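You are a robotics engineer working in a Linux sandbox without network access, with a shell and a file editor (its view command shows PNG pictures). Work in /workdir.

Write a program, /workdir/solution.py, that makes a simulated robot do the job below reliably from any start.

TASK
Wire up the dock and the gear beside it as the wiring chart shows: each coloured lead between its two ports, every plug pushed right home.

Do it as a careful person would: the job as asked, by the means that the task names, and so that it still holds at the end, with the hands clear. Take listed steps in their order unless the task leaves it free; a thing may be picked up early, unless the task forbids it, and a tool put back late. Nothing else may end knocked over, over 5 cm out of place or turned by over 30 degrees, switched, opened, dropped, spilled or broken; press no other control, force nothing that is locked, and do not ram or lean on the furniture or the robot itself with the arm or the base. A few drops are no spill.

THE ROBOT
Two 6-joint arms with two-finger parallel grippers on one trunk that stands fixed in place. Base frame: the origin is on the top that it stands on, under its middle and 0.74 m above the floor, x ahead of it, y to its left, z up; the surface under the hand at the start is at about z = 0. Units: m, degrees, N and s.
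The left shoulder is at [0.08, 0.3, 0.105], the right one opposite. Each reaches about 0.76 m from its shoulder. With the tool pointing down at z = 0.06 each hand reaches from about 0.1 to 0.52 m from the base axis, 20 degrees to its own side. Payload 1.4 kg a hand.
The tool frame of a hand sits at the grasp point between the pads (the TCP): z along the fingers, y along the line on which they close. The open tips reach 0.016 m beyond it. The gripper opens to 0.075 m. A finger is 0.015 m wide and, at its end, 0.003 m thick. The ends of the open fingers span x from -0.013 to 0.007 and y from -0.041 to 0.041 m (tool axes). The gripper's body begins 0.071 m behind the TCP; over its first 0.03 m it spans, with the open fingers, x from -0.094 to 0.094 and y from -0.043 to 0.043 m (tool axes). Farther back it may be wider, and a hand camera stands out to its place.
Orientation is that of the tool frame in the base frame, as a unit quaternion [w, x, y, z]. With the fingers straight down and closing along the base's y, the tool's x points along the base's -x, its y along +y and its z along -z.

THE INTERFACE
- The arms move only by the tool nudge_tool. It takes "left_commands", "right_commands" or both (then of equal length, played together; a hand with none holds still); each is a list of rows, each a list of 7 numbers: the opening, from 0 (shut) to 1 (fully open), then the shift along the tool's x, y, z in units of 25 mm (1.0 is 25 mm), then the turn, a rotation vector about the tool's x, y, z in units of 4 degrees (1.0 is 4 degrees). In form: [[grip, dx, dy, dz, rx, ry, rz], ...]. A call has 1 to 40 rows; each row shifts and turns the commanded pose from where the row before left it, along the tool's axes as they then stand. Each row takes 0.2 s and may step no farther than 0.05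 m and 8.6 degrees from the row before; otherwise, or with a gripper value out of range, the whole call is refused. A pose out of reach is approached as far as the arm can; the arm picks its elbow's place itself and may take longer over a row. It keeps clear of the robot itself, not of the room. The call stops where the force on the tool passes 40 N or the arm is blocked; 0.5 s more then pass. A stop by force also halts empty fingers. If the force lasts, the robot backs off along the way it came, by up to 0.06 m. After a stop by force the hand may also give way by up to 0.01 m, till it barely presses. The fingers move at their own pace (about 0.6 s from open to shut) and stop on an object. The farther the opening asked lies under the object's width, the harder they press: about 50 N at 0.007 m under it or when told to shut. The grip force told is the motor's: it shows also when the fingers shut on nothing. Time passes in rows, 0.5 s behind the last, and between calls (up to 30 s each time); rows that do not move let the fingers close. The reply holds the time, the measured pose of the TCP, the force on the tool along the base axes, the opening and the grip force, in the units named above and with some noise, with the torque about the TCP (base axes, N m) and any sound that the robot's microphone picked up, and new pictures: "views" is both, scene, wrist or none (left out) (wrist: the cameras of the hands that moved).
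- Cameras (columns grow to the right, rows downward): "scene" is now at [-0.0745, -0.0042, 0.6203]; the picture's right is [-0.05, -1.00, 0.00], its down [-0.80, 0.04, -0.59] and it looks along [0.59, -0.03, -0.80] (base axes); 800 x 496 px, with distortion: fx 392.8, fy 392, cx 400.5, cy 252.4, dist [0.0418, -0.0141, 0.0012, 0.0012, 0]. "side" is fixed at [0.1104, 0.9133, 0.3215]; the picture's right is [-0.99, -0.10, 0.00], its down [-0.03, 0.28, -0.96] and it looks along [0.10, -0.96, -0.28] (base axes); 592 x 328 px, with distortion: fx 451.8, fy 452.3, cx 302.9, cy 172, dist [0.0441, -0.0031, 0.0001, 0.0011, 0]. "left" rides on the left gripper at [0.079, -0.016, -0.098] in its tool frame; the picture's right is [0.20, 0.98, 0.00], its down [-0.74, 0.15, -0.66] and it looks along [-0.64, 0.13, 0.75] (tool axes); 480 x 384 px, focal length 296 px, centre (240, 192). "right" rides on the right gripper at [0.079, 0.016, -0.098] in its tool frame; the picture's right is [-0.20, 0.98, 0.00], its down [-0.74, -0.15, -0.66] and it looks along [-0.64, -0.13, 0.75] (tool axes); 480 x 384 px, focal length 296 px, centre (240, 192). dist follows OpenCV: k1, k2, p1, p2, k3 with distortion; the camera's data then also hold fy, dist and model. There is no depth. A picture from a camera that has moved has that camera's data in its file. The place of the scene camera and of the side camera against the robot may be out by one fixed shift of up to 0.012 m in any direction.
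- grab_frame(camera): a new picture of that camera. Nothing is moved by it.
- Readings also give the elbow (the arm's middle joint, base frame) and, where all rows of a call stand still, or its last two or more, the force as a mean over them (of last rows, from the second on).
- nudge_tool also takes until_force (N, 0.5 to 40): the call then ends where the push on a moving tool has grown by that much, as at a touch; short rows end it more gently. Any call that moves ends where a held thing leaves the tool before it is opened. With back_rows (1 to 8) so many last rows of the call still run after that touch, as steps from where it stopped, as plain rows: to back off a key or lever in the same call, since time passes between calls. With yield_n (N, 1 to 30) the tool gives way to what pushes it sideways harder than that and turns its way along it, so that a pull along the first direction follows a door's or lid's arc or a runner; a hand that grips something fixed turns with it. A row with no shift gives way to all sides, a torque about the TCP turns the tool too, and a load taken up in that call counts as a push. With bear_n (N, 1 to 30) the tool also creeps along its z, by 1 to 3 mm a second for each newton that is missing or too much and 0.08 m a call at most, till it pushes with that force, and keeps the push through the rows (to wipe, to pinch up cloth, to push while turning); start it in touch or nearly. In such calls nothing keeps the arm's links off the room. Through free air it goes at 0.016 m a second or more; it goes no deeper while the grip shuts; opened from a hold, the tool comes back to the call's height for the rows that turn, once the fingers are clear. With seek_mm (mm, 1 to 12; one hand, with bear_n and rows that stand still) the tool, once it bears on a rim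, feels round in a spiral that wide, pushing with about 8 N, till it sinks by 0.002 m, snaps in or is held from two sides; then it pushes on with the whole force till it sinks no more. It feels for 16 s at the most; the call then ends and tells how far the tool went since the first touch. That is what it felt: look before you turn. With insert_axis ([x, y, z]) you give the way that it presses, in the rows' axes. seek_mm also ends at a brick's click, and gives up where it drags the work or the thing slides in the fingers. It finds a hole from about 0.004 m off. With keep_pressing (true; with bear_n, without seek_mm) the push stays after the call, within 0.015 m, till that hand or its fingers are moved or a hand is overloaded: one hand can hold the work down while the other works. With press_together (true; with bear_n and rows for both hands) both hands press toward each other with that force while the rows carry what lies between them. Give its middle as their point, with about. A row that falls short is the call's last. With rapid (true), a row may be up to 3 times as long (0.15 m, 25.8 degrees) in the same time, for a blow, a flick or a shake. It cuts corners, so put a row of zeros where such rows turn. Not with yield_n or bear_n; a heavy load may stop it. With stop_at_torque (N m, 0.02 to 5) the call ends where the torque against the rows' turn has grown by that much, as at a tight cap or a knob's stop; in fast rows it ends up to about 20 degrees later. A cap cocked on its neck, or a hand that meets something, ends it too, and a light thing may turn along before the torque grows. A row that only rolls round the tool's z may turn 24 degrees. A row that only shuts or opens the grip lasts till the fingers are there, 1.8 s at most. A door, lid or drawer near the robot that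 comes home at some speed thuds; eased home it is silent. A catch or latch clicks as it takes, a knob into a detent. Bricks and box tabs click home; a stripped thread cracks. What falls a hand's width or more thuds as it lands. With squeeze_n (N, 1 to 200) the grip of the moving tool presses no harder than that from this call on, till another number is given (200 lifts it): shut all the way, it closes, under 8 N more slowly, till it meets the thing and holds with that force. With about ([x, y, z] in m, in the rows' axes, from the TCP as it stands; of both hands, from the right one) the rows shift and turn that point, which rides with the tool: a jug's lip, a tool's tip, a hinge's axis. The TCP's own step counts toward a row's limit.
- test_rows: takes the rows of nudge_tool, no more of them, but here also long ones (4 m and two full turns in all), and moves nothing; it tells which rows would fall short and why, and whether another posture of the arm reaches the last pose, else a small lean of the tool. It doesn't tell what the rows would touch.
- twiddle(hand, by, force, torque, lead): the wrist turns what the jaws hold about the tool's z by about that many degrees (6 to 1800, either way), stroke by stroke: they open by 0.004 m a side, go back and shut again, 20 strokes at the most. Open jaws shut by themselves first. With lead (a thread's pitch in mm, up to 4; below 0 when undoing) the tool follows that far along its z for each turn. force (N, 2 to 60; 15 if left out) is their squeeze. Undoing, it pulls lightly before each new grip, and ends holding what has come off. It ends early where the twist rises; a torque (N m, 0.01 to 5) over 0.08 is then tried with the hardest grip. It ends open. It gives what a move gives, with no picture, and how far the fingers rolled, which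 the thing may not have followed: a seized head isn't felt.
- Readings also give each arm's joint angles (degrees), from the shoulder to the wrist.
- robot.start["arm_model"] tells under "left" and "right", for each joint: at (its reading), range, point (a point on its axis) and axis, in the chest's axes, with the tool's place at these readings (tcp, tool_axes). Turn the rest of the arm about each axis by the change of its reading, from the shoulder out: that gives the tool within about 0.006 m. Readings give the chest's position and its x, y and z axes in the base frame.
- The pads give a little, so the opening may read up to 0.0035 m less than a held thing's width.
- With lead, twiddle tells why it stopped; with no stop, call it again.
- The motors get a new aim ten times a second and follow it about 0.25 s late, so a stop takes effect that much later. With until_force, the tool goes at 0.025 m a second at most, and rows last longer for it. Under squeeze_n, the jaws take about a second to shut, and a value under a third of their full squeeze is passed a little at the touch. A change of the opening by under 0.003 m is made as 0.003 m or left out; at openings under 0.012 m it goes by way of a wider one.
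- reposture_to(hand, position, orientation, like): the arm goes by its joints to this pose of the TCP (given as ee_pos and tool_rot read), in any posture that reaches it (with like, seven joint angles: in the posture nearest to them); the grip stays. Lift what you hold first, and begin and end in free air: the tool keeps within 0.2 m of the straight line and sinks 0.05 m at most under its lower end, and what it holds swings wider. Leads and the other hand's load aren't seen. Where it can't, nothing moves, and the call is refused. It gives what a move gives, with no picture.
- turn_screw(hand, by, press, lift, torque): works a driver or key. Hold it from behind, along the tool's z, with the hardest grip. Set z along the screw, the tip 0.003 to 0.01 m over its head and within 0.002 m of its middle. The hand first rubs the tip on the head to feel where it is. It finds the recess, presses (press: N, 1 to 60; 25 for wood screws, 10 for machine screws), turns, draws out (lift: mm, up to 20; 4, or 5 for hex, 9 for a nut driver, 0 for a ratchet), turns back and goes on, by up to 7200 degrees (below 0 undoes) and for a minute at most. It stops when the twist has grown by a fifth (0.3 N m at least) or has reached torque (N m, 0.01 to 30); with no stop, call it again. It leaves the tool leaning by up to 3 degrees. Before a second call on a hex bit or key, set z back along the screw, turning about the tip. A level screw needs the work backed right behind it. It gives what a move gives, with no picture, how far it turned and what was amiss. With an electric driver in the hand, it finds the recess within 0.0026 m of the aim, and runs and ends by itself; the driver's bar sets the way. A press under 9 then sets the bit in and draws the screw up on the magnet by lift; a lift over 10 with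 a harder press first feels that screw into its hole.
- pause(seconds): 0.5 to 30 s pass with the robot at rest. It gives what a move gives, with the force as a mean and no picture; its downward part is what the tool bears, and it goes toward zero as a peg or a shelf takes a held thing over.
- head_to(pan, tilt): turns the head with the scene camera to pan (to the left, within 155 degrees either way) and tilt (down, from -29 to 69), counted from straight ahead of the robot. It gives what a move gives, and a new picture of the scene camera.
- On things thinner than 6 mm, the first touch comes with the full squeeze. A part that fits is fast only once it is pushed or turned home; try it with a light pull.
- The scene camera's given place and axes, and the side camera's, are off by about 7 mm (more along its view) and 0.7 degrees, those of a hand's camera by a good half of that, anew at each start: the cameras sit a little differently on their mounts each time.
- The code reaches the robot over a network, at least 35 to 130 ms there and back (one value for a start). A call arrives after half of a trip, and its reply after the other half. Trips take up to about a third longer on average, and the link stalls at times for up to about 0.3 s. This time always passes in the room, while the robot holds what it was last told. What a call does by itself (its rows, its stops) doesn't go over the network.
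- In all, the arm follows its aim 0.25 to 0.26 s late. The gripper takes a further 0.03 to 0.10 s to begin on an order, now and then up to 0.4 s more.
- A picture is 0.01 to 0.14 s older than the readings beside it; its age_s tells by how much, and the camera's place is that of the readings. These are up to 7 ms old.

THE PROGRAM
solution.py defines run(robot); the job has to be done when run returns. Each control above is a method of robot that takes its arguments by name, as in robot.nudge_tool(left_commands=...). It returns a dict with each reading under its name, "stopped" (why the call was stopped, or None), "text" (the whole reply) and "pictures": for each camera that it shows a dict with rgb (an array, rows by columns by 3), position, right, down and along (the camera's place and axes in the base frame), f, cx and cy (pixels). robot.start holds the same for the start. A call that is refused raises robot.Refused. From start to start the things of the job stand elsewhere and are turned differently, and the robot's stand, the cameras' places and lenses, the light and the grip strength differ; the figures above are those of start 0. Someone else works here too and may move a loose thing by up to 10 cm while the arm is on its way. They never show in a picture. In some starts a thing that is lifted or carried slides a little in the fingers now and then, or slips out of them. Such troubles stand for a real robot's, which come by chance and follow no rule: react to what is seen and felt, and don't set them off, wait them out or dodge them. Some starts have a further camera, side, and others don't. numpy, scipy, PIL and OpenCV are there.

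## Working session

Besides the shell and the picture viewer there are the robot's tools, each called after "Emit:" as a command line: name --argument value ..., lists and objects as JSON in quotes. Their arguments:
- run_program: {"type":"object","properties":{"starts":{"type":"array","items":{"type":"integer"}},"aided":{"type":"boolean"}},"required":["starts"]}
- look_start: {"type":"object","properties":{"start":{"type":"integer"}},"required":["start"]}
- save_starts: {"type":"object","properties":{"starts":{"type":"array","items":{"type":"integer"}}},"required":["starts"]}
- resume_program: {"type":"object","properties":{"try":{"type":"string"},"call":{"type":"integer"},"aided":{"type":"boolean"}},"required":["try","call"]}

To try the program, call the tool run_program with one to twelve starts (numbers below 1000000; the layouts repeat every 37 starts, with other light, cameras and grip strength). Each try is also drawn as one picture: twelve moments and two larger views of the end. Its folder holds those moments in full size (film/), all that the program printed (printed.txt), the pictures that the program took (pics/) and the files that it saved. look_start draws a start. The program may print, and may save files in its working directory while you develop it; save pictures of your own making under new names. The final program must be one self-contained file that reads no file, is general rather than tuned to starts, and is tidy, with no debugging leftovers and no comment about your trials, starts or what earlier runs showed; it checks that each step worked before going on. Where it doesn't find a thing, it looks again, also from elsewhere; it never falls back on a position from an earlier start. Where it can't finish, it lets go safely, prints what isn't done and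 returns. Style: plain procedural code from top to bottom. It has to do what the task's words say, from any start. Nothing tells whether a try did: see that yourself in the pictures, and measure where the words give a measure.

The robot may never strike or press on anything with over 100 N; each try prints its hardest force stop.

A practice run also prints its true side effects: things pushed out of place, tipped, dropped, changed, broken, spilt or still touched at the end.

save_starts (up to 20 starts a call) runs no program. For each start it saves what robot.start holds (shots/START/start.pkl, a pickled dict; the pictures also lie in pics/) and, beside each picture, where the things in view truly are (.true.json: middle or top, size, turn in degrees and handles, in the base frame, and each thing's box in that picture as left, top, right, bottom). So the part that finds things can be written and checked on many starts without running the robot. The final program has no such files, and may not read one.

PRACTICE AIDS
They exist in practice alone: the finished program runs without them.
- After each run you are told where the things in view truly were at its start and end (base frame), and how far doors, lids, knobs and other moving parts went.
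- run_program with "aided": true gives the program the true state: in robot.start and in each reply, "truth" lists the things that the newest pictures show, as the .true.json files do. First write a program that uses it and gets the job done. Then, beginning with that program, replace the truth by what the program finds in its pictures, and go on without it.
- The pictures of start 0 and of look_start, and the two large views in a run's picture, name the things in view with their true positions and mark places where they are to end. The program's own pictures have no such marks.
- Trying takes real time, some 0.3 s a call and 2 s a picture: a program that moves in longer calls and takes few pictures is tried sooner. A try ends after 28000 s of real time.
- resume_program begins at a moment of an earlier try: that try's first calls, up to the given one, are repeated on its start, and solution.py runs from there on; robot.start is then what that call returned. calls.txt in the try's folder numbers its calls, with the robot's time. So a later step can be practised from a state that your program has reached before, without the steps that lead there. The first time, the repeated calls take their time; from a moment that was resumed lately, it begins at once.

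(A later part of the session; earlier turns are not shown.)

```bash
cd /workdir; cat src/d_row.py src/d_scene.py src/e_cal.py src/g_finger.py src/h_plug.py
```

```text
# ---------------------------------------------------------------- the device fronts: lettering and sockets

FONT = {  # advance and pen strokes of each letter, for a cap height of 10
    'I': (4.0, [[2, 0, 2, 10]]),
    'N': (10.5, [[1.9, 0, 1.9, 10, 2.2, 10, 8.2, 0, 8.6, 0, 8.6, 10]]),
    'U': (10.5, [[1.9, 10, 1.9, 3.6, 2.8, 1.4, 5.2, .7, 7.6, 1.4, 8.5, 3.6, 8.5, 10]]),
    'S': (9.7, [[7.8, 7.8, 6.9, 9, 4.8, 9.3, 2.6, 8.8, 1.9, 7.3, 2.9, 5.8, 6.9, 4.5, 8.1, 2.9, 7.3, 1.2, 4.8, .7, 2.4, 1.2, 1.5, 2.4]]),
    'B': (10.5, [[2, 5.2, 6.5, 5.2, 8.3, 4.4, 8.8, 2.9, 8.2, 1.4, 6.3, .8, 2, .8, 2, 9.2, 6, 9.2, 7.6, 8.7, 8.1, 7.4, 7.6, 6, 6, 5.2]]),
    'A': (10.5, [[1.4, 0, 5.2, 10, 9.1, 0], [2.7, 3.3, 7.8, 3.3]]),
    'D': (10.5, [[2, .8, 2, 9.2, 5, 9.2, 7.5, 8.3, 8.8, 6, 8.8, 4, 7.5, 1.7, 5, .8, 2, .8]]),
    'O': (11.3, [[5.6, .7, 3.1, 1.5, 1.7, 3.8, 1.7, 6.2, 3.1, 8.5, 5.6, 9.3, 8.2, 8.5, 9.6, 6.2, 9.6, 3.8, 8.2, 1.5, 5.6, .7]]),
    'L': (8.9, [[2, 10, 2, .8, 7.6, .8]]),
    'C': (10.5, [[8.8, 7.5, 7.7, 8.8, 5.6, 9.3, 3.2, 8.6, 1.7, 6.2, 1.7, 3.8, 3.2, 1.4, 5.6, .7, 7.8, 1.3, 9, 2.8]]),
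    'V': (9.7, [[1.2, 10, 4.8, 0, 8.5, 10]]),
    '1': (8.1, [[1.7, 7.8, 4.4, 9.5, 4.4, .7], [1.7, .7, 7, .7]]),
    '2': (8.1, [[1.6, 7.6, 2.4, 9, 4.1, 9.3, 5.8, 8.8, 6.4, 7.2, 5.5, 5.4, 2.6, 3, 1.4, .8, 6.8, .8]]),
    '9': (8.1, [[6.4, 6, 5.4, 4.5, 3.8, 4.1, 2.1, 4.8, 1.5, 6.7, 2.2, 8.7, 3.9, 9.3, 5.8, 8.5, 6.6, 5.2, 5.8, 1.6, 3.9, .7, 1.9, 1.7]]),
    ' ': (4.0, [])}
DEVICES = {  # left edge, right edge, height, depth, shade
    'speaker': (.3675, .2925, .13, .08, 50), 'label maker': (.2625, .1575, .095, .085, 190), 'dock': (.1275, -.1275, .061, .08, 90),
    'drive': (-.159, -.205, .1, .09, 50), 'router': (-.235, -.355, .061, .08, 190), 'power unit': (-.385, -.49, .065, .08, 50)}
PORTS = [  # device, label, kind, place along the row, cap height of the label
    ('speaker', 'IN', 'audio', .330, .0099), ('label maker', 'USB', 'usb', .210, .0094), ('dock', 'AUDIO', 'audio', .100, .00836),
    ('dock', 'USB 1', 'usb', .050, .0091), ('dock', 'USB 2', 'usb', 0., .0091), ('dock', 'LAN', 'lan', -.050, .0097),
    ('dock', 'DC', 'dc', -.100, .0094), ('drive', 'USB', 'usb', -.1822, .0094), ('router', 'LAN', 'lan', -.2673, .0097),
    ('router', 'DC', 'dc', -.3233, .0094), ('power unit', '19 V', 'dc', -.4115, .0095), ('power unit', '12 V', 'dc', -.4635, .0095)]
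PORT_Z, LABEL_Z, FACE_X = .030, .05115, .0007
HOLE = {'audio': (.0044, .0044), 'usb': (.0128, .0054), 'lan': (.0126, .009), 'dc': (.0064, .0064)}
RES = .0004


def make_marks():
    """A place and a picture for each letter and each socket of the fronts."""
    marks, k = [], 8 / RES
    for n, (device, text, kind, y, cap) in enumerate(PORTS):
        shade, s = DEVICES[device][4], cap / 10
        edges = np.cumsum([0] + [FONT[c][0] for c in text])
        left = y + .0002 + s * edges[-1] / 2
        sheet = np.zeros((int(.02 * k), int(.06 * k)), np.uint8)
        for c, e in zip(text, edges):
            for line in FONT[c][1]:
                points = np.reshape(line, (-1, 2)) + [e, -5]
                cv2.polylines(sheet, [np.int32(points * [s * k, -s * k] + [.006 * k, .01 * k])], False, 255, int(1.85 * s * k))
        sheet[:int((.01 - 5.1 * s) * k)] = sheet[int((.01 + 5.1 * s) * k):] = 0
        sheet = cv2.resize(sheet, None, fx=1 / 8, fy=1 / 8, interpolation=cv2.INTER_AREA).astype(np.float32)
        sheet = cv2.GaussianBlur(sheet, (0, 0), .9) * (1 if shade < 128 else -1)
        for c, e in zip(text, edges):
            if c != ' ':
                a = round((.006 + (e - .6) * s) / RES) - 3 * (c == 'I')
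                b = round((.006 + (e + FONT[c][0] + .6) * s) / RES) + 3 * (c == 'I')
                marks.append((np.array([FACE_X, left + .006 - (a + b) / 2 * RES, LABEL_Z]), sheet[7:43, a:b], n))
        w, h = HOLE[kind]
        W, H = 2 * int((w / 2 + .003) / RES), 2 * int((h / 2 + .003) / RES)
        gy, gx = (np.mgrid[:H * 8, :W * 8] + .5 - np.array([H * 4, W * 4])[:, None, None]) / k
        out = np.hypot(gx, gy) - w / 2 if w == h else np.maximum(abs(gx) - w / 2, abs(gy) - h / 2)
        patch = np.where(out < 0, 42, np.where(out < .0006, 150, shade)).astype(np.float32)
        patch = cv2.GaussianBlur(cv2.resize(patch, (W, H), interpolation=cv2.INTER_AREA), (0, 0), .9)
        marks.append((np.array([0, y, PORT_Z]), patch, n))
    return marks


MARKS = make_marks()


def front_view(pic, image, C, at, w, h):
    """The plane of the fronts around the point at, as seen square on."""
    K = np.array([[pic['f'], 0, pic['cx'] - .5], [0, pic['f'], pic['cy'] - .5], [0, 0, 1]])
    H = K @ C[:3, :3].T @ np.c_[[0, -RES, 0], [0, 0, -RES], at + [0, RES * (w - 1) / 2, RES * (h - 1) / 2] - C[:3, 3]]
    return cv2.warpPerspective(image, H, (w, h), flags=cv2.INTER_CUBIC | cv2.WARP_INVERSE_MAP, borderMode=cv2.BORDER_REPLICATE)


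def peak_offset(three):
    return (three[0] - three[2]) / (2 * (three[0] - 2 * three[1] + three[2]) - 1e-9)


def match_marks(pic, gray, C, reach, peaks, least):
    """Rows of: number of the mark, its place, the place where it seems to be, and the score of the match."""
    found, m, edge = [], int(reach / RES), 6 - reach * 1000
    for i, (at, patch, _) in enumerate(MARKS):
        u, v = project(pic, C, at)[0]
        if not (edge < u < gray.shape[1] - edge and edge < v < gray.shape[0] - edge) or np.linalg.norm(at - C[:3, 3]) > .33:
            continue
        score = cv2.matchTemplate(front_view(pic, gray, C, at, patch.shape[1] + 2 * m, patch.shape[0] + 2 * m), patch, cv2.TM_CCOEFF_NORMED)
        top = (score == cv2.dilate(score, np.ones((7, 7)))) & (score > least)
        top[[0, -1]] = top[:, [0, -1]] = False
        for r, c in sorted(zip(*np.nonzero(top)), key=lambda rc: -score[rc])[:peaks]:
            dy, dz = c + peak_offset(score[r, c - 1:c + 2]) - m, r + peak_offset(score[r - 1:r + 2, c]) - m
            found.append((i, *at, *(at - [0, dy * RES, dz * RES]), score[r, c]))
    return np.reshape(found, (-1, 8))


def agreeing(found):
    """The matches that one shift, turn and small change of scale explains best."""
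    a, b = found[:, 2] + 1j * found[:, 3], found[:, 5] + 1j * found[:, 6]
    i, j = np.nonzero(np.triu(abs(a[:, None] - a) > .008))
    scale = (b[i] - b[j]) / (a[i] - a[j])
    i, scale = i[abs(scale - 1) < .16], scale[abs(scale - 1) < .16]
    if not len(i):
        return found[:0]
    near = abs(b[i, None] + scale[:, None] * (a - a[i, None]) - b) < .001 + .03 * abs(a - a[i, None])
    return found[near[np.argmax((near * (found[:, 7] - .45)).sum(1))]]


def locate_camera(pic, C0, reach, spread, fewest):
    """The camera's pose from the marks in its picture, with its information matrix; None if too few are seen."""
    gray = cv2.cvtColor(pic['rgb'], cv2.COLOR_RGB2GRAY).astype(np.float32)
    found = agreeing(match_marks(pic, gray, C0, reach, 4, .55))
    C, x = C0, np.zeros(6)
    for noise, next_reach in ((1., .004), (.25, .002), (.25, .0016), (.25, 0)):
        if len(found) < fewest:
            return None
        points, seen = found[:, 1:4], project(pic, C, found[:, 4:7])
        weight = (found[:, 7:] - .5) / .4 / noise

        def misses(x):
            e = (project(pic, moved(C0, x), points) - seen) * weight
            n = np.linalg.norm(e, axis=1, keepdims=True) + 1e-9
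            return np.r_[(e * np.sqrt(4 * np.log1p(n ** 2 / 4)) / n).ravel(), x / np.repeat(spread, 3)]
        fit = least_squares(misses, x, x_scale=[.001] * 3 + [.01] * 3)
        x = fit.x
        C = moved(C0, x)
        if next_reach:
            found = match_marks(pic, gray, C, next_reach, 1, .72)
    good = np.linalg.norm(project(pic, C, points) - seen, axis=1) < 1
    if good.sum() < fewest:
        return None
    return dict(C=C, info=fit.jac[:-6].T @ fit.jac[:-6], marks=found[good, 0].astype(int))


def sample(image, pixels):
    u, v = np.int32(np.clip(pixels + .5, 0, [image.shape[1] - 1, image.shape[0] - 1])).T
    return image[v, u]


def find_row(pic):
    """Where the row of devices stands in the base frame (x, y, heading), and how well the scene picture agrees."""
    points, expected = [], []
    for left, right, height, depth, shade in DEVICES.values():
        for y in np.linspace(right + .007, left - .007, int((left - right) / .014) + 1):
            points += [(0, y, .01), (0, y, height - .01), (.012, y, height), (depth - .02, y, height), (-.01, y, 0), (-.025, y, 0)]
            expected += [(0, shade)] * 4 + [(100, 90)] * 2
        for y in (left + .014, right - .014):
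            points += [(0, y, 0), (.012, y, 0)]
            expected += [(70, 70)] * 2
    points, expected, C = np.array(points), np.array(expected) - np.mean(expected, 0), camera_read(pic)
    rgb = pic['rgb'].astype(np.float32)
    best, sharp = np.array([.5, .08, 0]), np.dstack([np.clip(300 * (1 - rgb[..., 2] / (rgb[..., 0] + 15)) - 50, 0, 100), rgb[..., 2]])
    for blur, steps, counts in ((3, (.012, .014, .04), (13, 32, 8)), (1.5, (.004, .004, .012), (5, 5, 5)), (1, (.0015, .0015, .004), (4, 4, 4))):
        features = cv2.GaussianBlur(sharp, (0, 0), blur)
        xs, ys, turns = (b + s * np.arange(-n, n + 1) for b, s, n in zip(best, steps, counts))
        places, top = np.array([(x, y, 0) for x in xs for y in ys]), -1
        for turn in turns:
            seen = sample(features, project(pic, C, places[:, None] + points @ rot([0, 0, turn]).T)).reshape(len(places), -1, 2)
            seen = seen - seen.mean(1, keepdims=True)
            score = ((seen * expected).sum(1) / (np.linalg.norm(seen, axis=1) + 1) / np.linalg.norm(expected, axis=0)).mean(1)
            if score.max() > top:
                top, best = score.max(), np.r_[places[score.argmax(), :2], turn]
    return best, top


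# ---------------------------------------------------------------- calibration of the hands
# Each hand has these errors: its base (6), its joints (6), its gripper's place (3) and its camera's mount (6).

CAL_SPREAD = np.r_[.02, .02, .004, .01, .012, .04, .02, .02, .02, .04, .04, .05, [.003] * 6, [.007] * 3]


def use_calibration(hand, cal):
    told, W = S['told'][hand], moved(S['base'], cal[:6])
    S['cal'][hand], S['mount'][hand] = cal, S['told mount'][hand] @ moved(np.eye(4), cal[15:])
    S['arm'][hand] = dict(at=told['at'] - cal[6:12], range=told['range'], axes=told['axes'] @ W[:3, :3].T,
                          points=apply(W, told['points']), tool=W @ told['tool'] @ frame(cal[12:15]))


def camera(hand):
    return tool_at(hand, S['q'][hand]) @ S['mount'][hand]


def point_slopes(hand, q, place):
    """The pose of a frame that rides on the tool, and how it changes with the errors."""
    T, axes, points = forward(S['arm'][hand], q)
    P, J = T @ place, np.zeros((6, len(CAL_SPREAD)))
    J[:3, :3], J[:3, 12:15] = np.eye(3), T[:3, :3]
    J[:, 3:6] = jacobian(np.eye(3), np.tile(S['base'][:3, 3] + S['cal'][hand][:3], (3, 1)), P[:3, 3])
    J[:, 6:12] = jacobian(axes, points, P[:3, 3])
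    return P, J


def calibrate(hand):
    """Fits the hand's errors to all its sightings of the fronts and of its fingertips, and to its touches of the desk."""
    for _ in range(3):
        cal, terms = S['cal'][hand], []
        for q, seen, info in S['fixes'][hand]:
            C, J = point_slopes(hand, q, S['mount'][hand])
            J[:3, 15:18] = J[3:, 18:] = C[:3, :3]
            miss = gap(C, seen)
            terms.append((J, miss, info / max(1, miss @ info @ miss / 20)))
        for q, tip, height in S['touches'][hand]:
            P, J = point_slopes(hand, q, frame(tip))
            terms.append((J[2:3], [height - P[2, 3]], np.eye(1) / .0004 ** 2))
        if hand in S['tips']:
            pic, tips, seen = S['tips'][hand]
            shown = np.array([project(pic, S['mount'][hand] @ moved(np.eye(4), d), tips).ravel() for d in np.eye(7, 6) * 1e-5])
            terms.append((np.c_[np.zeros((4, 15)), (shown[:6] - shown[6]).T / 1e-5], seen.ravel() - shown[6], np.eye(4) / .4 ** 2))
        H = np.diag(CAL_SPREAD ** -2.) + sum(J.T @ info @ J for J, _, info in terms)
        g = -cal / CAL_SPREAD ** 2 + sum(J.T @ info @ miss for J, miss, info in terms)
        use_calibration(hand, cal + np.linalg.solve(H, g))


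def find_fronts(pic, C, fewest):
    """The camera's pose from the fronts, which are sought near where they are expected, and then farther off."""
    return locate_camera(pic, C, .006, (.002, .009), fewest) or locate_camera(pic, C, .014, (.005, .025), 3)


def sight_row(hand, roughly_known=False):
    """Finds the fronts in the hand's newest picture, and adds that sighting to the calibration."""
    pic, C = S['pic'][hand], camera(hand)
    if roughly_known:
        fix = locate_camera(pic, C, .025, (.012, .06), 5) or locate_camera(pic, C, .048, (.02, .08), 7)
    else:
        fix = find_fronts(pic, C, 3)
    if fix:
        slack = np.diag(np.repeat([.0007, .004], 3) ** 2)
        S['fixes'][hand].append((S['q'][hand], fix['C'], np.linalg.inv(np.linalg.inv(fix['info'] + 1e-3 * np.eye(6)) + slack)))
        calibrate(hand)
    return fix


# ---------------------------------------------------------------- the fingers in the hand's pictures

def finger_pieces(width):
    return [(FINGER[i:i + 2].reshape(-1, 3) + [0, width / 2, 0]) * [1, side, 1] for side in (1, -1) for i in (0, 1)]


def outline_mask(shape, outlines, corner=(0, 0)):
    """The share of each pixel that the convex hulls of these sets of picture points cover."""
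    mask = np.zeros((shape[0] * 4, shape[1] * 4), np.uint8)
    for points in outlines:
        cv2.fillConvexPoly(mask, cv2.convexHull(np.int32(np.clip(points - corner + .5, -2000, 2000) * 64 - 8)), 255, cv2.LINE_8, 4)
    return cv2.resize(mask, shape[1::-1], interpolation=cv2.INTER_AREA).astype(np.float32) / 255


def find_fingertips(pic, C, width, reach=24):
    """For each finger: the place of its tip in tool axes, where the picture shows it, and the score of the match."""
    red, found = pic['rgb'][..., 0].astype(np.float32), []
    outlines = [project(pic, C, piece) for piece in finger_pieces(width)]
    for side in (1, -1):
        tip = (FINGER[0, :2].mean(0) + [0, width / 2, 0]) * [1, side, 1]
        at = project(pic, C, tip)[0]
        u, v = np.int32(at) - [12, 6]
        patch = cv2.GaussianBlur(-outline_mask((26, 25), outlines, (u, v)), (0, 0), .7)
        score = cv2.matchTemplate(red[v - reach:v + 26 + reach, u - reach:u + 25 + reach], patch, cv2.TM_CCOEFF_NORMED)
        r, c = np.add(np.unravel_index(np.argmax(score[1:-1, 1:-1]), (2 * reach - 1,) * 2), 1)
        found.append((tip, at + [c + peak_offset(score[r, c - 1:c + 2]) - reach, r + peak_offset(score[r - 1:r + 2, c]) - reach], score[r, c]))
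    return found


def sight_fingers(hand):
    """Adds the open fingertips in the hand's newest picture to the calibration; true once both are well known."""
    pic, sightings = S['pic'][hand], S['tip sightings'][hand]
    found = find_fingertips(pic, S['told mount'][hand], S['reply'][hand + '_width'])
    for earlier, (_, at, score) in zip(sightings, found):
        if score > .9:
            earlier.append((score, *at))
    if not all(sightings):
        return False
    best = [np.array(sorted(s)[-3:]) for s in sightings]
    S['tips'][hand] = pic, [f[0] for f in found], np.array([np.median(b[b[:, 0] > b[-1, 0] - .03, 1:], 0) for b in best])
    return all(b[-1, 0] > .96 or len(b) == 3 and np.ptp(b[:, 1:], axis=0).max() < 1 for b in best)


# ---------------------------------------------------------------- plugs in pictures
# A plug's frame lies in the middle of its body's front: x toward the tip, y across its width.

PLUGS = {  # the body's length, width and height, and the length of the tip
    'audio': (.028, .012, .012, .014), 'usb': (.028, .018, .012, .009), 'lan': (.028, .016, .014, .013), 'dc': (.028, .013, .013, .010)}
COLOURS = ('green', 'blue', 'red', 'yellow', 'black', 'purple')
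INKS = np.array([[52, 31, 48], [57, 48, 29], [26, 57, 59], [6, 11, 46], [65, 66, 69], [36, 51, 28]])  # what each takes of red, green and blue
WOOD = np.array([171., 135, 82])
ROUNDING, RELIEF = .002, (.010, .0048, .003)
GLOBE = np.array([rot(v)[2] for v in np.random.default_rng(0).normal(size=(80, 3)) * 2])
RING = np.array([[0, np.cos(a), np.sin(a)] for a in np.arange(10) * np.pi / 5])


def plug_size(colour):
    return PLUGS[PORTS[S['wiring'][colour][0]][2]]


def pale_yellow(rgb):
    """How surely each pixel shows a sunlit yellow: bright, and less orange than the wood around it."""
    r, g, b = np.moveaxis(cv2.GaussianBlur(rgb, (0, 0), .7), 2, 0)
    hue = (g - b) / (np.maximum(r - b, 0) + 4)
    around = cv2.medianBlur(np.uint8(np.clip(hue, 0, 1) * 255), 61) / np.float32(255)
    return np.clip(np.min([(hue - np.maximum(.76, around + .12)) / .16, (g - 190) / 32, (g - b - 60) / 16, (r - g + 15) / 10], 0) + .5, 0, 1)


def colour_maps(pic):
    """For each lead's colour, how surely each pixel shows it, from 0 to 1. The desk's wood sets the white balance."""
    if 'maps' not in pic:
        rgb = pic['rgb'].astype(np.float32)
        r, g, b = rgb[::4, ::4].reshape(-1, 3).T
        wood = (r > g) & (g > b) & (r - b > .3 * r) & (r - b < .68 * r) & (g > .6 * r) & (r > 70) & (r < 250)
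        desk = np.median(np.c_[r, g, b][wood], 0) if wood.sum() > 200 else WOOD
        r, g, b = np.moveaxis(rgb * np.float32(np.clip(WOOD / desk * desk[1] / WOOD[1], .85, 1.2)), 2, 0)
        top = np.maximum(np.maximum(r, g), b) + 12
        glare = np.clip((rgb[..., :2].min(2) - 235) / 80, 0, 1)
        tints = {'green': ((g - np.maximum(r, b)) / top, .14, .3), 'blue': (np.minimum(b - r, 3 * (g - r) + 10) / top - (b <= g), .16, .36),
                 'red': ((r - g - abs(g - b)) / top, .27, .45), 'yellow': ((np.minimum(r, g) - b) / top + glare, .45, .24),
                 'purple': ((np.minimum(r, b) - g) / top, .1, .26)}
        maps = pic['maps'] = {colour: np.clip((tint - half) / span + .5, 0, 1) for colour, (tint, half, span) in tints.items()}
        if 'dist' in pic:  # from afar, blue and the wood's orange cancel out at a lead's edges
            maps['blue'] = np.clip(2.2 * cv2.GaussianBlur(maps['blue'], (0, 0), .8), 0, 1)
        else:
            maps['yellow'] = np.maximum(maps['yellow'], pale_yellow(rgb))
        warmth = 2 * r - b
        shade = np.percentile(warmth[::4, ::4].ravel()[wood], 12) if wood.sum() > 200 else 150
        around = cv2.morphologyEx(cv2.blur(warmth, (3, 3)), cv2.MORPH_CLOSE, np.ones((17, 17) if 'dist' in pic else (51, 51)))
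        limit = .44 * shade + .22 * np.maximum(around, shade)
        dark = (1 - np.maximum(warmth, g) / limit) / .7
        if 'dist' not in pic:  # from close by, a shadow is as brown as the wood and a black lead is not
            brown = cv2.GaussianBlur((r - b) / top, (0, 0), .6)
            dark = np.minimum(dark, (.86 - brown / (np.median(brown[::4, ::4].ravel()[wood]) if wood.sum() > 200 else .5)) / .3)
            dark = cv2.morphologyEx(dark, cv2.MORPH_OPEN, np.ones((3, 3)))
        maps['black'] = np.clip(dark + .5, 0, 1) * (1 - np.max(list(maps.values()), 0))
    return pic['maps']


def hull_distance(points, pixels):
    """Distance of each pixel from the convex hull of the points, below zero inside."""
    P = points[cv2.convexHull(np.float32(points), returnPoints=False).ravel()]
    edge = np.roll(P, -1, 0) - P
    length = np.hypot(*edge.T) + 1e-9
    ex, ey = edge.T / length
    dx, dy = pixels[:, :1] - P[:, 0], pixels[:, 1:] - P[:, 1]
    out, along = (dx * ey - dy * ex).max(1), dx * ex + dy * ey
    return np.where(out > 0, np.sqrt(((dx * ey - dy * ex) ** 2 + (along - np.clip(along, 0, length)) ** 2).min(1)), out)


def plug_distances(pic, C, P, size, pixels):
    """Distance of each pixel from the plug's body and from its strain relief, and the pixels to a metre there."""
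    length, width, height = size[:3]
    scale = pic['f'] / max((apply(P, [-length / 2, 0, 0]) - C[:3, 3]) @ C[:3, 2], .03)
    core = CORNERS * (np.array([length, width, height]) / 2 - ROUNDING) - [length / 2, 0, 0]
    cone = np.r_[RING * RELIEF[1] - [length, 0, 0], RING * RELIEF[2] - [length + RELIEF[0], 0, 0]]
    seen = project(pic, C, apply(P, np.r_[core, cone]))
    return hull_distance(seen[:8], pixels) - ROUNDING * scale, hull_distance(seen[8:], pixels), scale


def fit_plug(pic, C, colour, P0, spread, hidden=None):
    """Fits the plug's outline to the picture, from P0 and with the given spread of its six freedoms along its level axes."""
    size, shown, free = plug_size(colour), colour_maps(pic)[colour], np.flatnonzero(spread)
    x, level = np.zeros(len(free)), frame(P0[:3, 3], about(2, heading(P0[:, 0])))

    def pose(x):
        return level @ moved(inv(level) @ P0, np.eye(6)[:, free] @ x)
    for band in (.005, .002):
        P = pose(x)
        box = project(pic, C, apply(P, CORNERS * [.028, .016, .014] - [.018, 0, 0]))
        (u0, v0), (u1, v1) = np.int32(np.clip([box.min(0), box.max(0)], 0, np.array(shown.shape[::-1]) - 1))
        stride = 2 if (u1 - u0) * (v1 - v0) * band > 15 else 1
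        pixels = np.mgrid[u0:u1 + 1:stride, v0:v1 + 1:stride].reshape(2, -1).T
        body, relief, scale = plug_distances(pic, C, P, size, pixels)
        cord = project(pic, C, apply(P, np.r_[RING * .004 - [size[0] + RELIEF[0], 0, 0], RING * .008 - [size[0] + .026, 0, 0]]))
        near = abs(np.minimum(body, relief)) < band * scale + 1
        use = near & (hull_distance(cord, pixels) > 0)
        if hidden is not None:
            use &= ~hidden[pixels[:, 1], pixels[:, 0]]
        if use.sum() < 20:
            return None
        pixels, seen, soft = pixels[use], shown[pixels[use, 1], pixels[use, 0]], max(.6, band * scale / 8)

        def misses(x):
            body, relief, _ = plug_distances(pic, C, pose(x), size, pixels)
            return np.r_[(.5 - .5 * np.tanh((np.minimum(body, relief) + .4) / soft / 2) - seen) * stride, x / np.array(spread)[free]]
        fit = least_squares(misses, x, x_scale=np.array([.001] * 3 + [.03] * 3)[free], xtol=1e-3, ftol=1e-3, max_nfev=12)
        x = fit.x
    return dict(P=pose(x), miss=np.abs(fit.fun[:len(seen)]).mean() / stride, share=use.sum() / near.sum())


def finger_mask(hand, near_only=False):
    """The pixels of the hand's newest picture that its fingers cover."""
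    pic, C = S['pic'][hand], S['mount'][hand]
    pieces = [p for p in finger_pieces(S['reply'][hand + '_width']) if not near_only or p[:, 1].sum() * C[1, 3] > 0]
    mask = outline_mask(pic['rgb'].shape, [project(pic, C, p) for p in pieces]) > .2
    mask[255:] = True
    return cv2.dilate(np.uint8(mask), np.ones((3, 3))) > 0
```

```bash
cd /workdir; cat src/j_find.py src/k_ready.py src/l_plan.py
```

```text
# ---------------------------------------------------------------- finding the loose plugs

def solid_mask(pic, C, hands):
    """The pixels that show the devices, the plugs that are in, the wall, the robot's pole and feet, or these arms."""
    plugged = [[-.04, PORTS[n][3] - .009, .022, 0, PORTS[n][3] + .009, .038] for n in S['home']]
    mask, outlines = np.zeros(pic['rgb'].shape[:2], np.uint8), []
    for box in np.r_[BOXES[:8].clip([-1, -1, 0] * 2), np.reshape(plugged, (-1, 6))]:
        for share in np.arange(4) / 4:
            low, size = box[:3], box[3:] - box[:3]
            corners = low + ((CORNERS + 1) / [2, 8, 2] + [0, share, 0]) * np.minimum(size, [.15, 1, 1])
            if ((corners - C[:3, 3]) @ C[:3, 2]).min() > .01:
                outlines.append(project(pic, C, corners))
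    balls = [(c, r - .008) for c, r in zip(*fixed_balls())]
    for hand in hands:
        balls += [(c, max(r - .01, .012)) for c, r in zip(*arm_balls(hand, S['q'][hand], opening(hand)))]
    for side in (-.3, .3):
        plate = apply(S['base'], CORNERS * [.045, .11, 0] + [.06, side, 0])
        if ((plate - C[:3, 3]) @ C[:3, 2]).min() > .01:
            outlines.append(project(pic, C, plate))
    for centre, radius in balls:
        if (centre - C[:3, 3]) @ C[:3, 2] > radius + .02:
            outlines.append(project(pic, C, centre + radius * GLOBE))
    for points in outlines:
        cv2.fillConvexPoly(mask, cv2.convexHull(np.int32(np.clip(points, -4000, 4000))), 1)
    return mask > 0


def on_desk(points):
    return (points[..., 0] < .005) | (points[..., 1] > DEVICES['speaker'][0]) | (points[..., 1] < DEVICES['power unit'][1])


def make_view(pic, C, hidden, low, high, cell):
    """A picture with its camera's pose, and for each cell of a map of the desk from low to high the pixel that shows it."""
    xs, ys = np.arange(low[0], high[0], cell), np.arange(low[1], high[1], cell)
    points = np.dstack([*np.meshgrid(xs, ys, indexing='ij'), np.full((len(xs), len(ys)), .006)])
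    pixels = np.float32(project(pic, C, points).reshape(len(xs), len(ys), 2))
    pixels[((points - C[:3, 3]) @ C[:3, 2] < .03) | (points[..., 1] < WALL_Y)] = -9
    return dict(pic=pic, C=C, hidden=hidden, low=np.array(low), cell=cell, pixels=pixels,
                seen=cv2.remap(np.float32(~hidden), pixels, None, cv2.INTER_NEAREST) * on_desk(points))


def desk_map(view, colour):
    return cv2.remap(colour_maps(view['pic'])[colour], view['pixels'], None, cv2.INTER_LINEAR)


def plug_template(size, angle, smear, cell, half):
    """Weights that reward the colour on a plug that lies at this angle, and punish it around the plug."""
    length, width, height = size[:3]
    ends = np.array([[1, 1], [1, -1], [-1, 1], [-1, -1]])

    def drawn(*parts):
        mask = np.zeros((2 * half + 1,) * 2, np.uint8)
        for points, high in parts:
            points = np.array(points) @ about(2, angle)[:2, :2].T
            points = np.r_[points + smear * high / 2, points - smear * high / 2][:, ::-1] / cell + half
            cv2.fillConvexPoly(mask, cv2.convexHull(np.int32(points * 16)), 1, cv2.LINE_8, 4)
        return mask
    rear = -length / 2
    body = drawn((ends * [length / 2 - .002, width / 2 - .002], height * .8))
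    relief = drawn(([[rear, .003], [rear, -.003], [rear - .01, .0012], [rear - .01, -.0012]], .004)) & ~body
    ring = drawn((ends * [length / 2 + .008, width / 2 + .005], height)) & ~drawn(
        (ends * [length / 2 + .001, width / 2 + .0005], height), (ends * [.01, .005] + [rear - .008, 0], .008))
    front = drawn((ends * [.004, .004] + [length / 2 + .006, 0], 0)) & ring
    return np.float32(.75 * body / body.sum() + .25 * relief / max(relief.sum(), 1) - .8 * ring / ring.sum() - .2 * front / max(front.sum(), 1))


def lying(place, angle, size, roll=0):
    """The pose of a plug that lies on the desk with the middle of its body at this place."""
    height = ROUNDING + np.abs(about(0, roll)[2, 1:]) @ (np.array(size[1:3]) / 2 - ROUNDING)
    return frame([place[0], place[1], height], about(2, angle) @ about(0, roll)) @ frame([size[0] / 2, 0, 0])


def roll_of(P):
    return np.degrees(np.arctan2(P[2, 1], P[2, 2]))


def middle(P):
    return apply(P, [-.014, 0, 0])


def trace_cord(view, colour, P, steps=20):
    """Points along the cord from the plug on, 8 mm apart, and how clearly a thin line of its colour shows at each."""
    shown, at, angle, points, marks = colour_maps(view['pic'])[colour], apply(P, [-.038, 0, 0])[:2], np.radians(heading(-P[:, 0])), [], []
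    for _ in range(steps):
        angles = angle + np.radians(np.arange(-40, 41, 5))
        ways = np.c_[np.cos(angles), np.sin(angles)]
        spots = at + ways[:, None, None] * np.array([.004, .008, .012, .016])[:, None, None] + (ways @ [[0, 1], [-1, 0]])[:, None, None] * np.c_[[0, -.007, .007]]
        pixels = project(view['pic'], view['C'], np.insert(spots, 2, .003, axis=3))
        seen = cv2.remap(shown, np.float32(pixels)[None], None, cv2.INTER_LINEAR).reshape(len(angles), 4, 3).mean(1)
        ridge = seen[:, 0] - .5 * seen[:, 1:].mean(1) - .5 * seen[:, 1:].max(1)
        best = np.argmax(ridge - .25 * (angles - angle) ** 2)
        at, angle = at + .008 * ways[best], angles[best]
        points.append(at)
        marks.append(ridge[best])
    return np.array(points), np.array(marks)


def find_plugs(view, colour, most=8):
    """The plugs of this colour that lie in the view, the surest first."""
    size, cell, C = plug_size(colour), view['cell'], view['C']
    half, reach = round(.036 / cell), round(.008 / cell)
    shown = np.pad(desk_map(view, colour), half + reach)
    blobs, found = cv2.GaussianBlur(shown, (0, 0), .004 / cell), []
    blobs = (blobs - np.maximum(0, 2 * cv2.GaussianBlur(shown, (0, 0), .014 / cell) - .7))[half + reach:-half - reach, half + reach:-half - reach]
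    blobs *= view['seen']
    hidden = view['hidden'] | (cv2.blur(np.max([colour_maps(view['pic'])[c] for c in COLOURS if c not in (colour, 'black')], 0), (3, 3)) > .5)
    for _ in range(most):
        _, peak, _, (j, i) = cv2.minMaxLoc(blobs)
        if peak < .35:
            break
        cv2.circle(blobs, (j, i), round(.014 / cell), 0, -1)
        place = view['low'] + np.array([i, j]) * cell
        smear, best = (place - C[:2, 3]) / (C[2, 3] - .006), (-1,)
        for angle in range(0, 360, 15):
            scores = cv2.matchTemplate(shown[i:i + 2 * (half + reach) + 1, j:j + 2 * (half + reach) + 1], plug_template(size, angle, smear, cell, half), cv2.TM_CCORR)
            _, score, _, at = cv2.minMaxLoc(scores)
            best = max(best, (score, angle, at))
        if best[0] > .35:
            P = lying(place + (np.array(best[2][::-1]) - reach) * cell, best[1], size)
            fit = fit_plug(view['pic'], C, colour, P, (.005, .005, 0, 0, 0, .2), hidden)
            if fit and on_desk(fit['P'][:3, 3]):
                cord, marks = trace_cord(view, colour, fit['P'])
                sure = best[0] - 1.5 * fit['miss'] + .4 * min(marks[:6].mean(), .6) - .5 * max(0, .8 - fit['share'])
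                found.append(dict(colour=colour, P=fit['P'], sure=sure, cord=cord, marks=marks, view=view, hidden=hidden))
    found = sorted([plug for plug in found if plug['sure'] > .35], key=lambda plug: -plug['sure'])
    return [plug for n, plug in enumerate(found) if all(np.linalg.norm(middle(plug['P']) - middle(other['P'])) > .014 for other in found[:n])]


def rolled_pose(plug, held):
    """How a plug lies that its twisted cord may have rolled, given the wrong width that a grip on it has read."""
    view, P, size = plug['view'], plug['P'], plug_size(plug['colour'])
    edgewise, poses = abs(held + .001 - size[2]) < .001, [(np.inf, P)]
    for roll in (0, 30, -30, 45) + (-45, 60, -60) * (size[1] > size[2]) + (90,) * int(edgewise):
        fit = fit_plug(view['pic'], view['C'], plug['colour'], lying(middle(P), heading(P[:, 0]), size, roll), (.005, .005, 0, 0, 0, .2), plug['hidden'])
        poses += [(fit['miss'] * (1 if roll else 1.2 if edgewise else .85), fit['P'])] if fit else []
    return min(poses, key=lambda pose: pose[0])[1]


def covered(view, points, colours):
    """How surely each of these places shows a lead of one of the colours."""
    pixels = project(view['pic'], view['C'], points)
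    return np.max([sample(colour_maps(view['pic'])[colour], pixels) for colour in colours], 0) * ~sample(view['hidden'], pixels)


def crossings(plug):
    """How far behind the body's front other leads lie on the plug or on the first part of its cord, as a list of distances."""
    P, size = plug['P'], plug_size(plug['colour'])
    backs, others = np.arange(-size[3], .1, .0005), [colour for colour in COLOURS if colour != plug['colour']]
    spine = np.r_[apply(P, [[size[3], 0, 0], [-size[0] - RELIEF[0], 0, 0]])[:, :2], plug['cord']]
    marks = np.r_[-size[3], size[0] + RELIEF[0] + .008 * np.arange(len(spine) - 1)]
    heights = np.interp(backs, [-size[3], 0, size[0], size[0] + RELIEF[0], .06], [.009, size[2], size[2], .008, .004])
    points = np.c_[np.interp(backs, marks, spine[:, 0]), np.interp(backs, marks, spine[:, 1]), heights]
    over_tip = covered(plug['view'], points, [colour for colour in others if colour != 'black'])
    on_top = np.where(backs < .002, over_tip, covered(plug['view'], points, others)) > .6
    return backs[1:-1][on_top[2:] & on_top[1:-1] & on_top[:-2]]


def crowding(plug):
    """The area, in square millimetres, of cords and other plugs that lie where the fingers come down beside the plug."""
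    view, P, size = plug['view'], plug['P'], plug_size(plug['colour'])
    points = apply(P, [(x, side * (size[1] / 2 + y), .003 - size[2] / 2) for x in np.arange(-.028, -.006, .001)
                       for y in np.arange(.001, .009, .001) for side in (1, -1)])
    body, relief, scale = plug_distances(view['pic'], view['C'], P, size, project(view['pic'], view['C'], points))
    outside = np.minimum(body, relief) > .002 * scale + 1
    others = covered(view, points, [colour for colour in COLOURS if colour not in (plug['colour'], 'black')])
    return int((np.maximum(others, covered(view, points, [plug['colour'], 'black']) * outside) > .65).sum())


def read_chart(pic, C):
    """The two ports of each colour, from the twelve wires that leave the chart's drawing of the devices; None if they aren't clearly seen."""
    ys, readings = np.arange(.21, -.31, -.001), []
    for z in np.arange(.175, .235, .003):
        pixels = project(pic, C, np.c_[np.full(len(ys), .19 + .3 * (z - .1)), ys, np.full(len(ys), z)])
        line = cv2.blur(cv2.remap(pic['rgb'], np.float32(pixels)[None], None, cv2.INTER_LINEAR).astype(np.float32), (3, 1))
        ink = 1 - line[0] / (cv2.morphologyEx(line, cv2.MORPH_CLOSE, np.ones((1, 19)))[0] + 1)
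        depth = ink.max(1)
        wires = np.flatnonzero((depth == cv2.dilate(depth[None], np.ones((1, 15)))[0]) & (depth > .22))
        wires = wires[(np.diff(wires, prepend=3) > 7) & (wires < len(ys) - 10)]
        for first in range(len(wires) - len(PORTS) + 1):
            unlike = cdist(ink[wires[first:first + len(PORTS)]], np.repeat(INKS, 2, 0), 'cosine')
            ports, ends = linear_sum_assignment(unlike)
            pairs = np.sort(np.argsort(ends).reshape(-1, 2)).tolist()
            if unlike[ports, ends].max() < .04 and all(PORTS[a][2] == PORTS[b][2] for a, b in pairs):
                readings.append(pairs)
    best = max(readings, key=readings.count, default=None)
    return dict(zip(COLOURS, best)) if readings.count(best) >= max(3, .7 * len(readings)) else None


# ---------------------------------------------------------------- getting ready: the row, the chart and the hands' errors

PARKS = (  # outward bearing, lean and elbow, each kind leaving another part of the desk in view
    ((15, -32, 80), (0, -32, 80), (10, -22, 80)), ((100, 10, 85), (70, 0, 85), (-40, -25, 95), (-20, -25, 95)), ((-45, -25, 95), (-20, -25, 95)))


def park(hand, variant=0):
    """Raises the arm out of the scene camera's view as far as the room lets it."""
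    for bearing, lean, elbow in PARKS[variant % 3] + PARKS[0]:
        q = np.radians([-bearing, lean, elbow, 80, 90, 0])
        if np.abs(q - S['aim'][hand]).max() < .02:
            return True
        if clearance(hand, q, OPEN) > .012 and travel(hand, q, OPEN):
            anchor(hand)
            return True
    return False


def look_round(pan, tilt):
    """A picture from the scene camera, and that camera's pose."""
    pic = note(S['robot'].head_to(pan=float(pan), tilt=float(tilt)))['pictures']['scene']
    return pic, S['base'] @ camera_read(pic)


def row_bearing():
    return heading(apply(inv(S['base']), [0, -.05, 0]))


def locate_row():
    best, score = find_row(S['pic']['scene'])
    for pan, tilt in ((0, 50), (-20, 50), (20, 50), (0, 42)):
        if score > .52:
            break
        best, score = max((best, score), find_row(look_round(pan, tilt)[0]), key=lambda found: found[1])
    place_row(best)
    return score > .4


def learn_wiring():
    for variant, (turn, tilt) in enumerate(((0, 40), (8, 32), (-8, 45), (0, 25), (15, 40), (-15, 35))):
        for hand in HANDS:
            park(hand, variant // 3)
        S['wiring'] = read_chart(*look_round(row_bearing() + turn, tilt))
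        if S['wiring']:
            return True
    return False


def survey_row(hand):
    """Calibrates the hand from views of the fronts and of its own fingertips."""
    shoulder = S['arm'][hand]['points'][0, 1]
    centre = np.clip(shoulder + (-.05 if hand == 'left' else .05), -.33, .17)
    views = ((-.17, 0, .08, 0, 20), (-.11, .1, .07, 0, 25), (-.11, 0, .07, 30, 28), (-.07, -.05, .055, 0, 40), (-.11, -.1, .07, -25, 25),
             (-.11, -.1, .07, 50, 25), (-.13, .05, .07, -15, 25), (-.12, -.2, .07, 10, 25), (-.12, .15, .07, -10, 25), (-.09, .03, .06, 10, 33))
    known = False
    for x, y, z, yaw, tilt in views:
        q = joints_for(hand, frame([x, centre + y, z], tool_rot(yaw, tilt)))
        if q is not None and clearance(hand, q, OPEN) > .025 and travel(hand, q, OPEN, look=True):
            known = sight_fingers(hand)
            sight_row(hand, True)
        if known and len(S['fixes'][hand]) >= 5:
            break
    return len(S['fixes'][hand]) >= 2


def bare_spots(view, radius, own=None):
    """The places of the view's map with nothing but desk, or the lead of the colour own, within this radius."""
    taken = np.max([desk_map(view, colour) for colour in COLOURS if colour != own], 0) > .4
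    if own:
        taken &= cv2.dilate(desk_map(view, own), np.ones((3, 3))) < .5
        taken |= cv2.GaussianBlur(desk_map(view, own), (0, 0), .005 / view['cell']) > .6
    room = cv2.distanceTransform(np.uint8(np.pad(~taken & (view['seen'] > 0), 1)), cv2.DIST_L2, 3)[1:-1, 1:-1] * view['cell']
    return view['low'] + np.argwhere(room > radius) * view['cell']


def touch_desk(hand, view, near):
    """Sets the shut fingertips down on a bare spot near this place, to learn the height of the desk."""
    spots, shoulder = bare_spots(view, .028), S['arm'][hand]['points'][0, :2]
    for spot in spots[np.argsort(np.linalg.norm(spots - near, axis=1))[:3000:150]]:
        T = frame([*spot, .016], tool_rot(heading(spot - shoulder), 0))
        q = joints_for(hand, shifted(T, dz=.025))
        if q is not None and clearance(hand, q, .004) > .015 and travel(hand, q, .004):
            break
    else:
        return
    slide(hand, shifted(T, dz=.01), hold=3)
    free, pressed = force(hand)[2], []
    for height in np.arange(.008, -.016, -.002):
        if not slide(hand, shifted(T, dz=height), hold=3):
            break
        pressed.append((force(hand)[2] - free, S['q'][hand]))
        if pressed[-1][0] > 11:
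            S['touches'][hand].append((S['q'][hand], [0, 0, .016], -pressed[-1][0] * GIVE))
            break
    slide(hand, shifted(T, dz=.04))
    calibrate(hand)


def get_ready():
    if not locate_row():
        return 'the row of devices was not found'
    for hand in HANDS:
        anchor(hand)
    if not learn_wiring():
        return 'the wiring chart could not be read'
    view = desk_view(0)
    for hand in HANDS:
        if not survey_row(hand):
            return f'the {hand} hand does not see the ports'
        shoulder = S['arm'][hand]['points'][0, 1]
        for y in (.08, -.14):
            touch_desk(hand, view, (-.2, np.clip(shoulder + y * (1 if hand == 'left' else -1), -.45, .42)))
        park(hand)
    return None


def desk_view(variant):
    """The desk as the scene camera sees it with the arms out of the way."""
    park('left', variant)
    park('right', variant + variant // 3)
    pic, C = look_round(.6 * row_bearing() + (0, 15, -15, 0)[variant % 4], 60 - 4 * (variant % 2))
    return make_view(pic, C, solid_mask(pic, C, HANDS), (S['base'][0, 3] + .04, WALL_Y), (.1, .65), .002)


# ---------------------------------------------------------------- planning grips

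GRIPS = ((45, .027), (47, .032), (38, .027), (30, .027))  # the tool's tilt, and how far its TCP lies behind the body's front
CORD = (.028, .004, .004, 0)
CORD_LENGTH = .44


def reachable(hand, T, width, least=.003):
    """The joints for this pose if the arm is clear of things there, or None."""
    q = joints_for(hand, T)
    return q if q is not None and clearance(hand, q, width, -least - .005, loaded=False) > least and robot_allows(hand, q) else None


def grip_pose(P, width, back, tilt, roll=0., turn=0., above=.0012):
    """The tool's pose around a lying plug, opened to this width, with its lowest fingertip just above the desk."""
    lean = about(2, heading(P[:, 0]) + turn) @ about(0, roll)
    R, tips, axis = lean @ tool_rot(0, tilt), FINGER[0] + [0, width / 2, 0], apply(P, [-back, 0, 0])
    lowest = (np.r_[tips, tips * [1, -1, 1]] @ R[2]).min()
    return frame(axis + lean[:, 2] * (above - lowest - axis[2]) / lean[2, 2], R)


def gripped(T, P):
    """Where the tool that shut at T holds a plug that lay at P: midway between the fingers and square to them."""
    L = inv(T) @ P
    ahead, across = L[:3, 0] * [1, 0, 1] / np.hypot(L[0, 0], L[2, 0]), [0, np.sign(L[1, 1]), 0]
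    return frame(L[:3, 3] * [1, 0, 1], np.c_[ahead, across, np.cross(ahead, across)])


def over(T, height=.03):
    """The pose from which the tool comes down to T, in the plane between its fingers."""
    up = np.array([0, 0, 1]) - T[2, 1] * T[:3, 1]
    return shifted(T, *up * height)


def can_grip(hand, T, width, least=.003):
    return all(reachable(hand, pose, width, least) is not None for pose in (T, over(T)))


def port_pose(port, x=0., y=0., z=0.):
    return frame([x, PORTS[port][3] + y, PORT_Z + z])


def can_insert(hand, port, load, width, least=.003):
    return all(reachable(hand, port_pose(port, x, 0, z) @ inv(load), width, least) is not None for x, z in ((0, 0), (-.04, .01)))


def usual_loads(port):
    """How each of the grips holds a plug for this port."""
    size = PLUGS[PORTS[port][2]]
    P = lying((0, 0), 0, size)
    return [gripped(grip_pose(P, size[1] + .011, back, tilt), P) for tilt, back in GRIPS]


def serves(hand, port):
    return any(can_insert(hand, port, load, PLUGS[PORTS[port][2]][1] + .005, .0035) for load in usual_loads(port))


def free_ports(colour):
    return [port for port in S['wiring'][colour] if port not in S['home']]


def direct_plans(plug, P, hands=HANDS):
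    """The grips with which one hand can take the plug from the desk straight into a port, the nearest hand and port first."""
    size, roll = plug_size(plug['colour']), roll_of(P)

    def stretch(hand, port):
        shoulder = S['arm'][hand]['points'][0]
        return abs(PORTS[port][3] - shoulder[1]) + .3 * np.linalg.norm(P[:3, 3] - shoulder) + .3 * abs(PORTS[port][3] - P[1, 3])
    for hand, port in sorted([(hand, port) for hand in hands for port in plug['ports']], key=lambda pair: stretch(*pair)):
        for tilt, back in GRIPS if abs(roll) < 50 else ():
            width = size[1] + .011
            T = grip_pose(P, size[1] + .004 if abs(roll) > 1 else width, back, tilt, .8 * roll)
            if joints_for(hand, T) is not None and can_insert(hand, port, gripped(T, P), size[1] + .005, .0035) and can_grip(hand, T, width):
                yield dict(hand=hand, port=port, T=T, width=width)
                break


def lifting_grips(hand, P, size, above=.0012):
    """The grips from above with which the hand can take a plug or a cord, the plainest first."""
    options = [(abs(roll) + abs(tilt - 5) / 3 + (.011 - spare) * 2000, spare, roll, tilt, turn) for spare in (.011, .007) for turn in (0, 180)
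               for roll in (0, 12, -12, 23, -23, 33, -33) for tilt in (5, 25, -20) if abs(roll) < 30 or size[1] < .015]
    for _, spare, roll, tilt, turn in sorted(options):
        width = size[1] * np.cos(np.radians(roll)) + size[2] * abs(np.sin(np.radians(roll))) / 2 + spare
        back = .014 + .008 * np.sin(np.radians(tilt)) * np.cos(np.radians(turn))
        T = grip_pose(P, size[1], back, tilt, roll, turn, max(min(above, .0012), above - size[1] * abs(np.sin(np.radians(roll)))))
        if can_grip(hand, T, width, .0015):
            yield T, width


def steps_needed(hand, plug, P):
    """0 if the hand can plug it in straight from the pose P, 1 if after a change of grip, 2 if it can only move it, else 3."""
    if any(direct_plans(plug, P, [hand])):
        return 0
    grips = list(islice(lifting_grips(hand, P, plug_size(plug['colour'])), 8))
    ahead = any(T[:3, 1] @ P[:3, 1] > 0 for T, _ in grips) and any(serves(hand, port) for port in plug['ports'])
    return 1 if ahead else 2 if grips else 3
```

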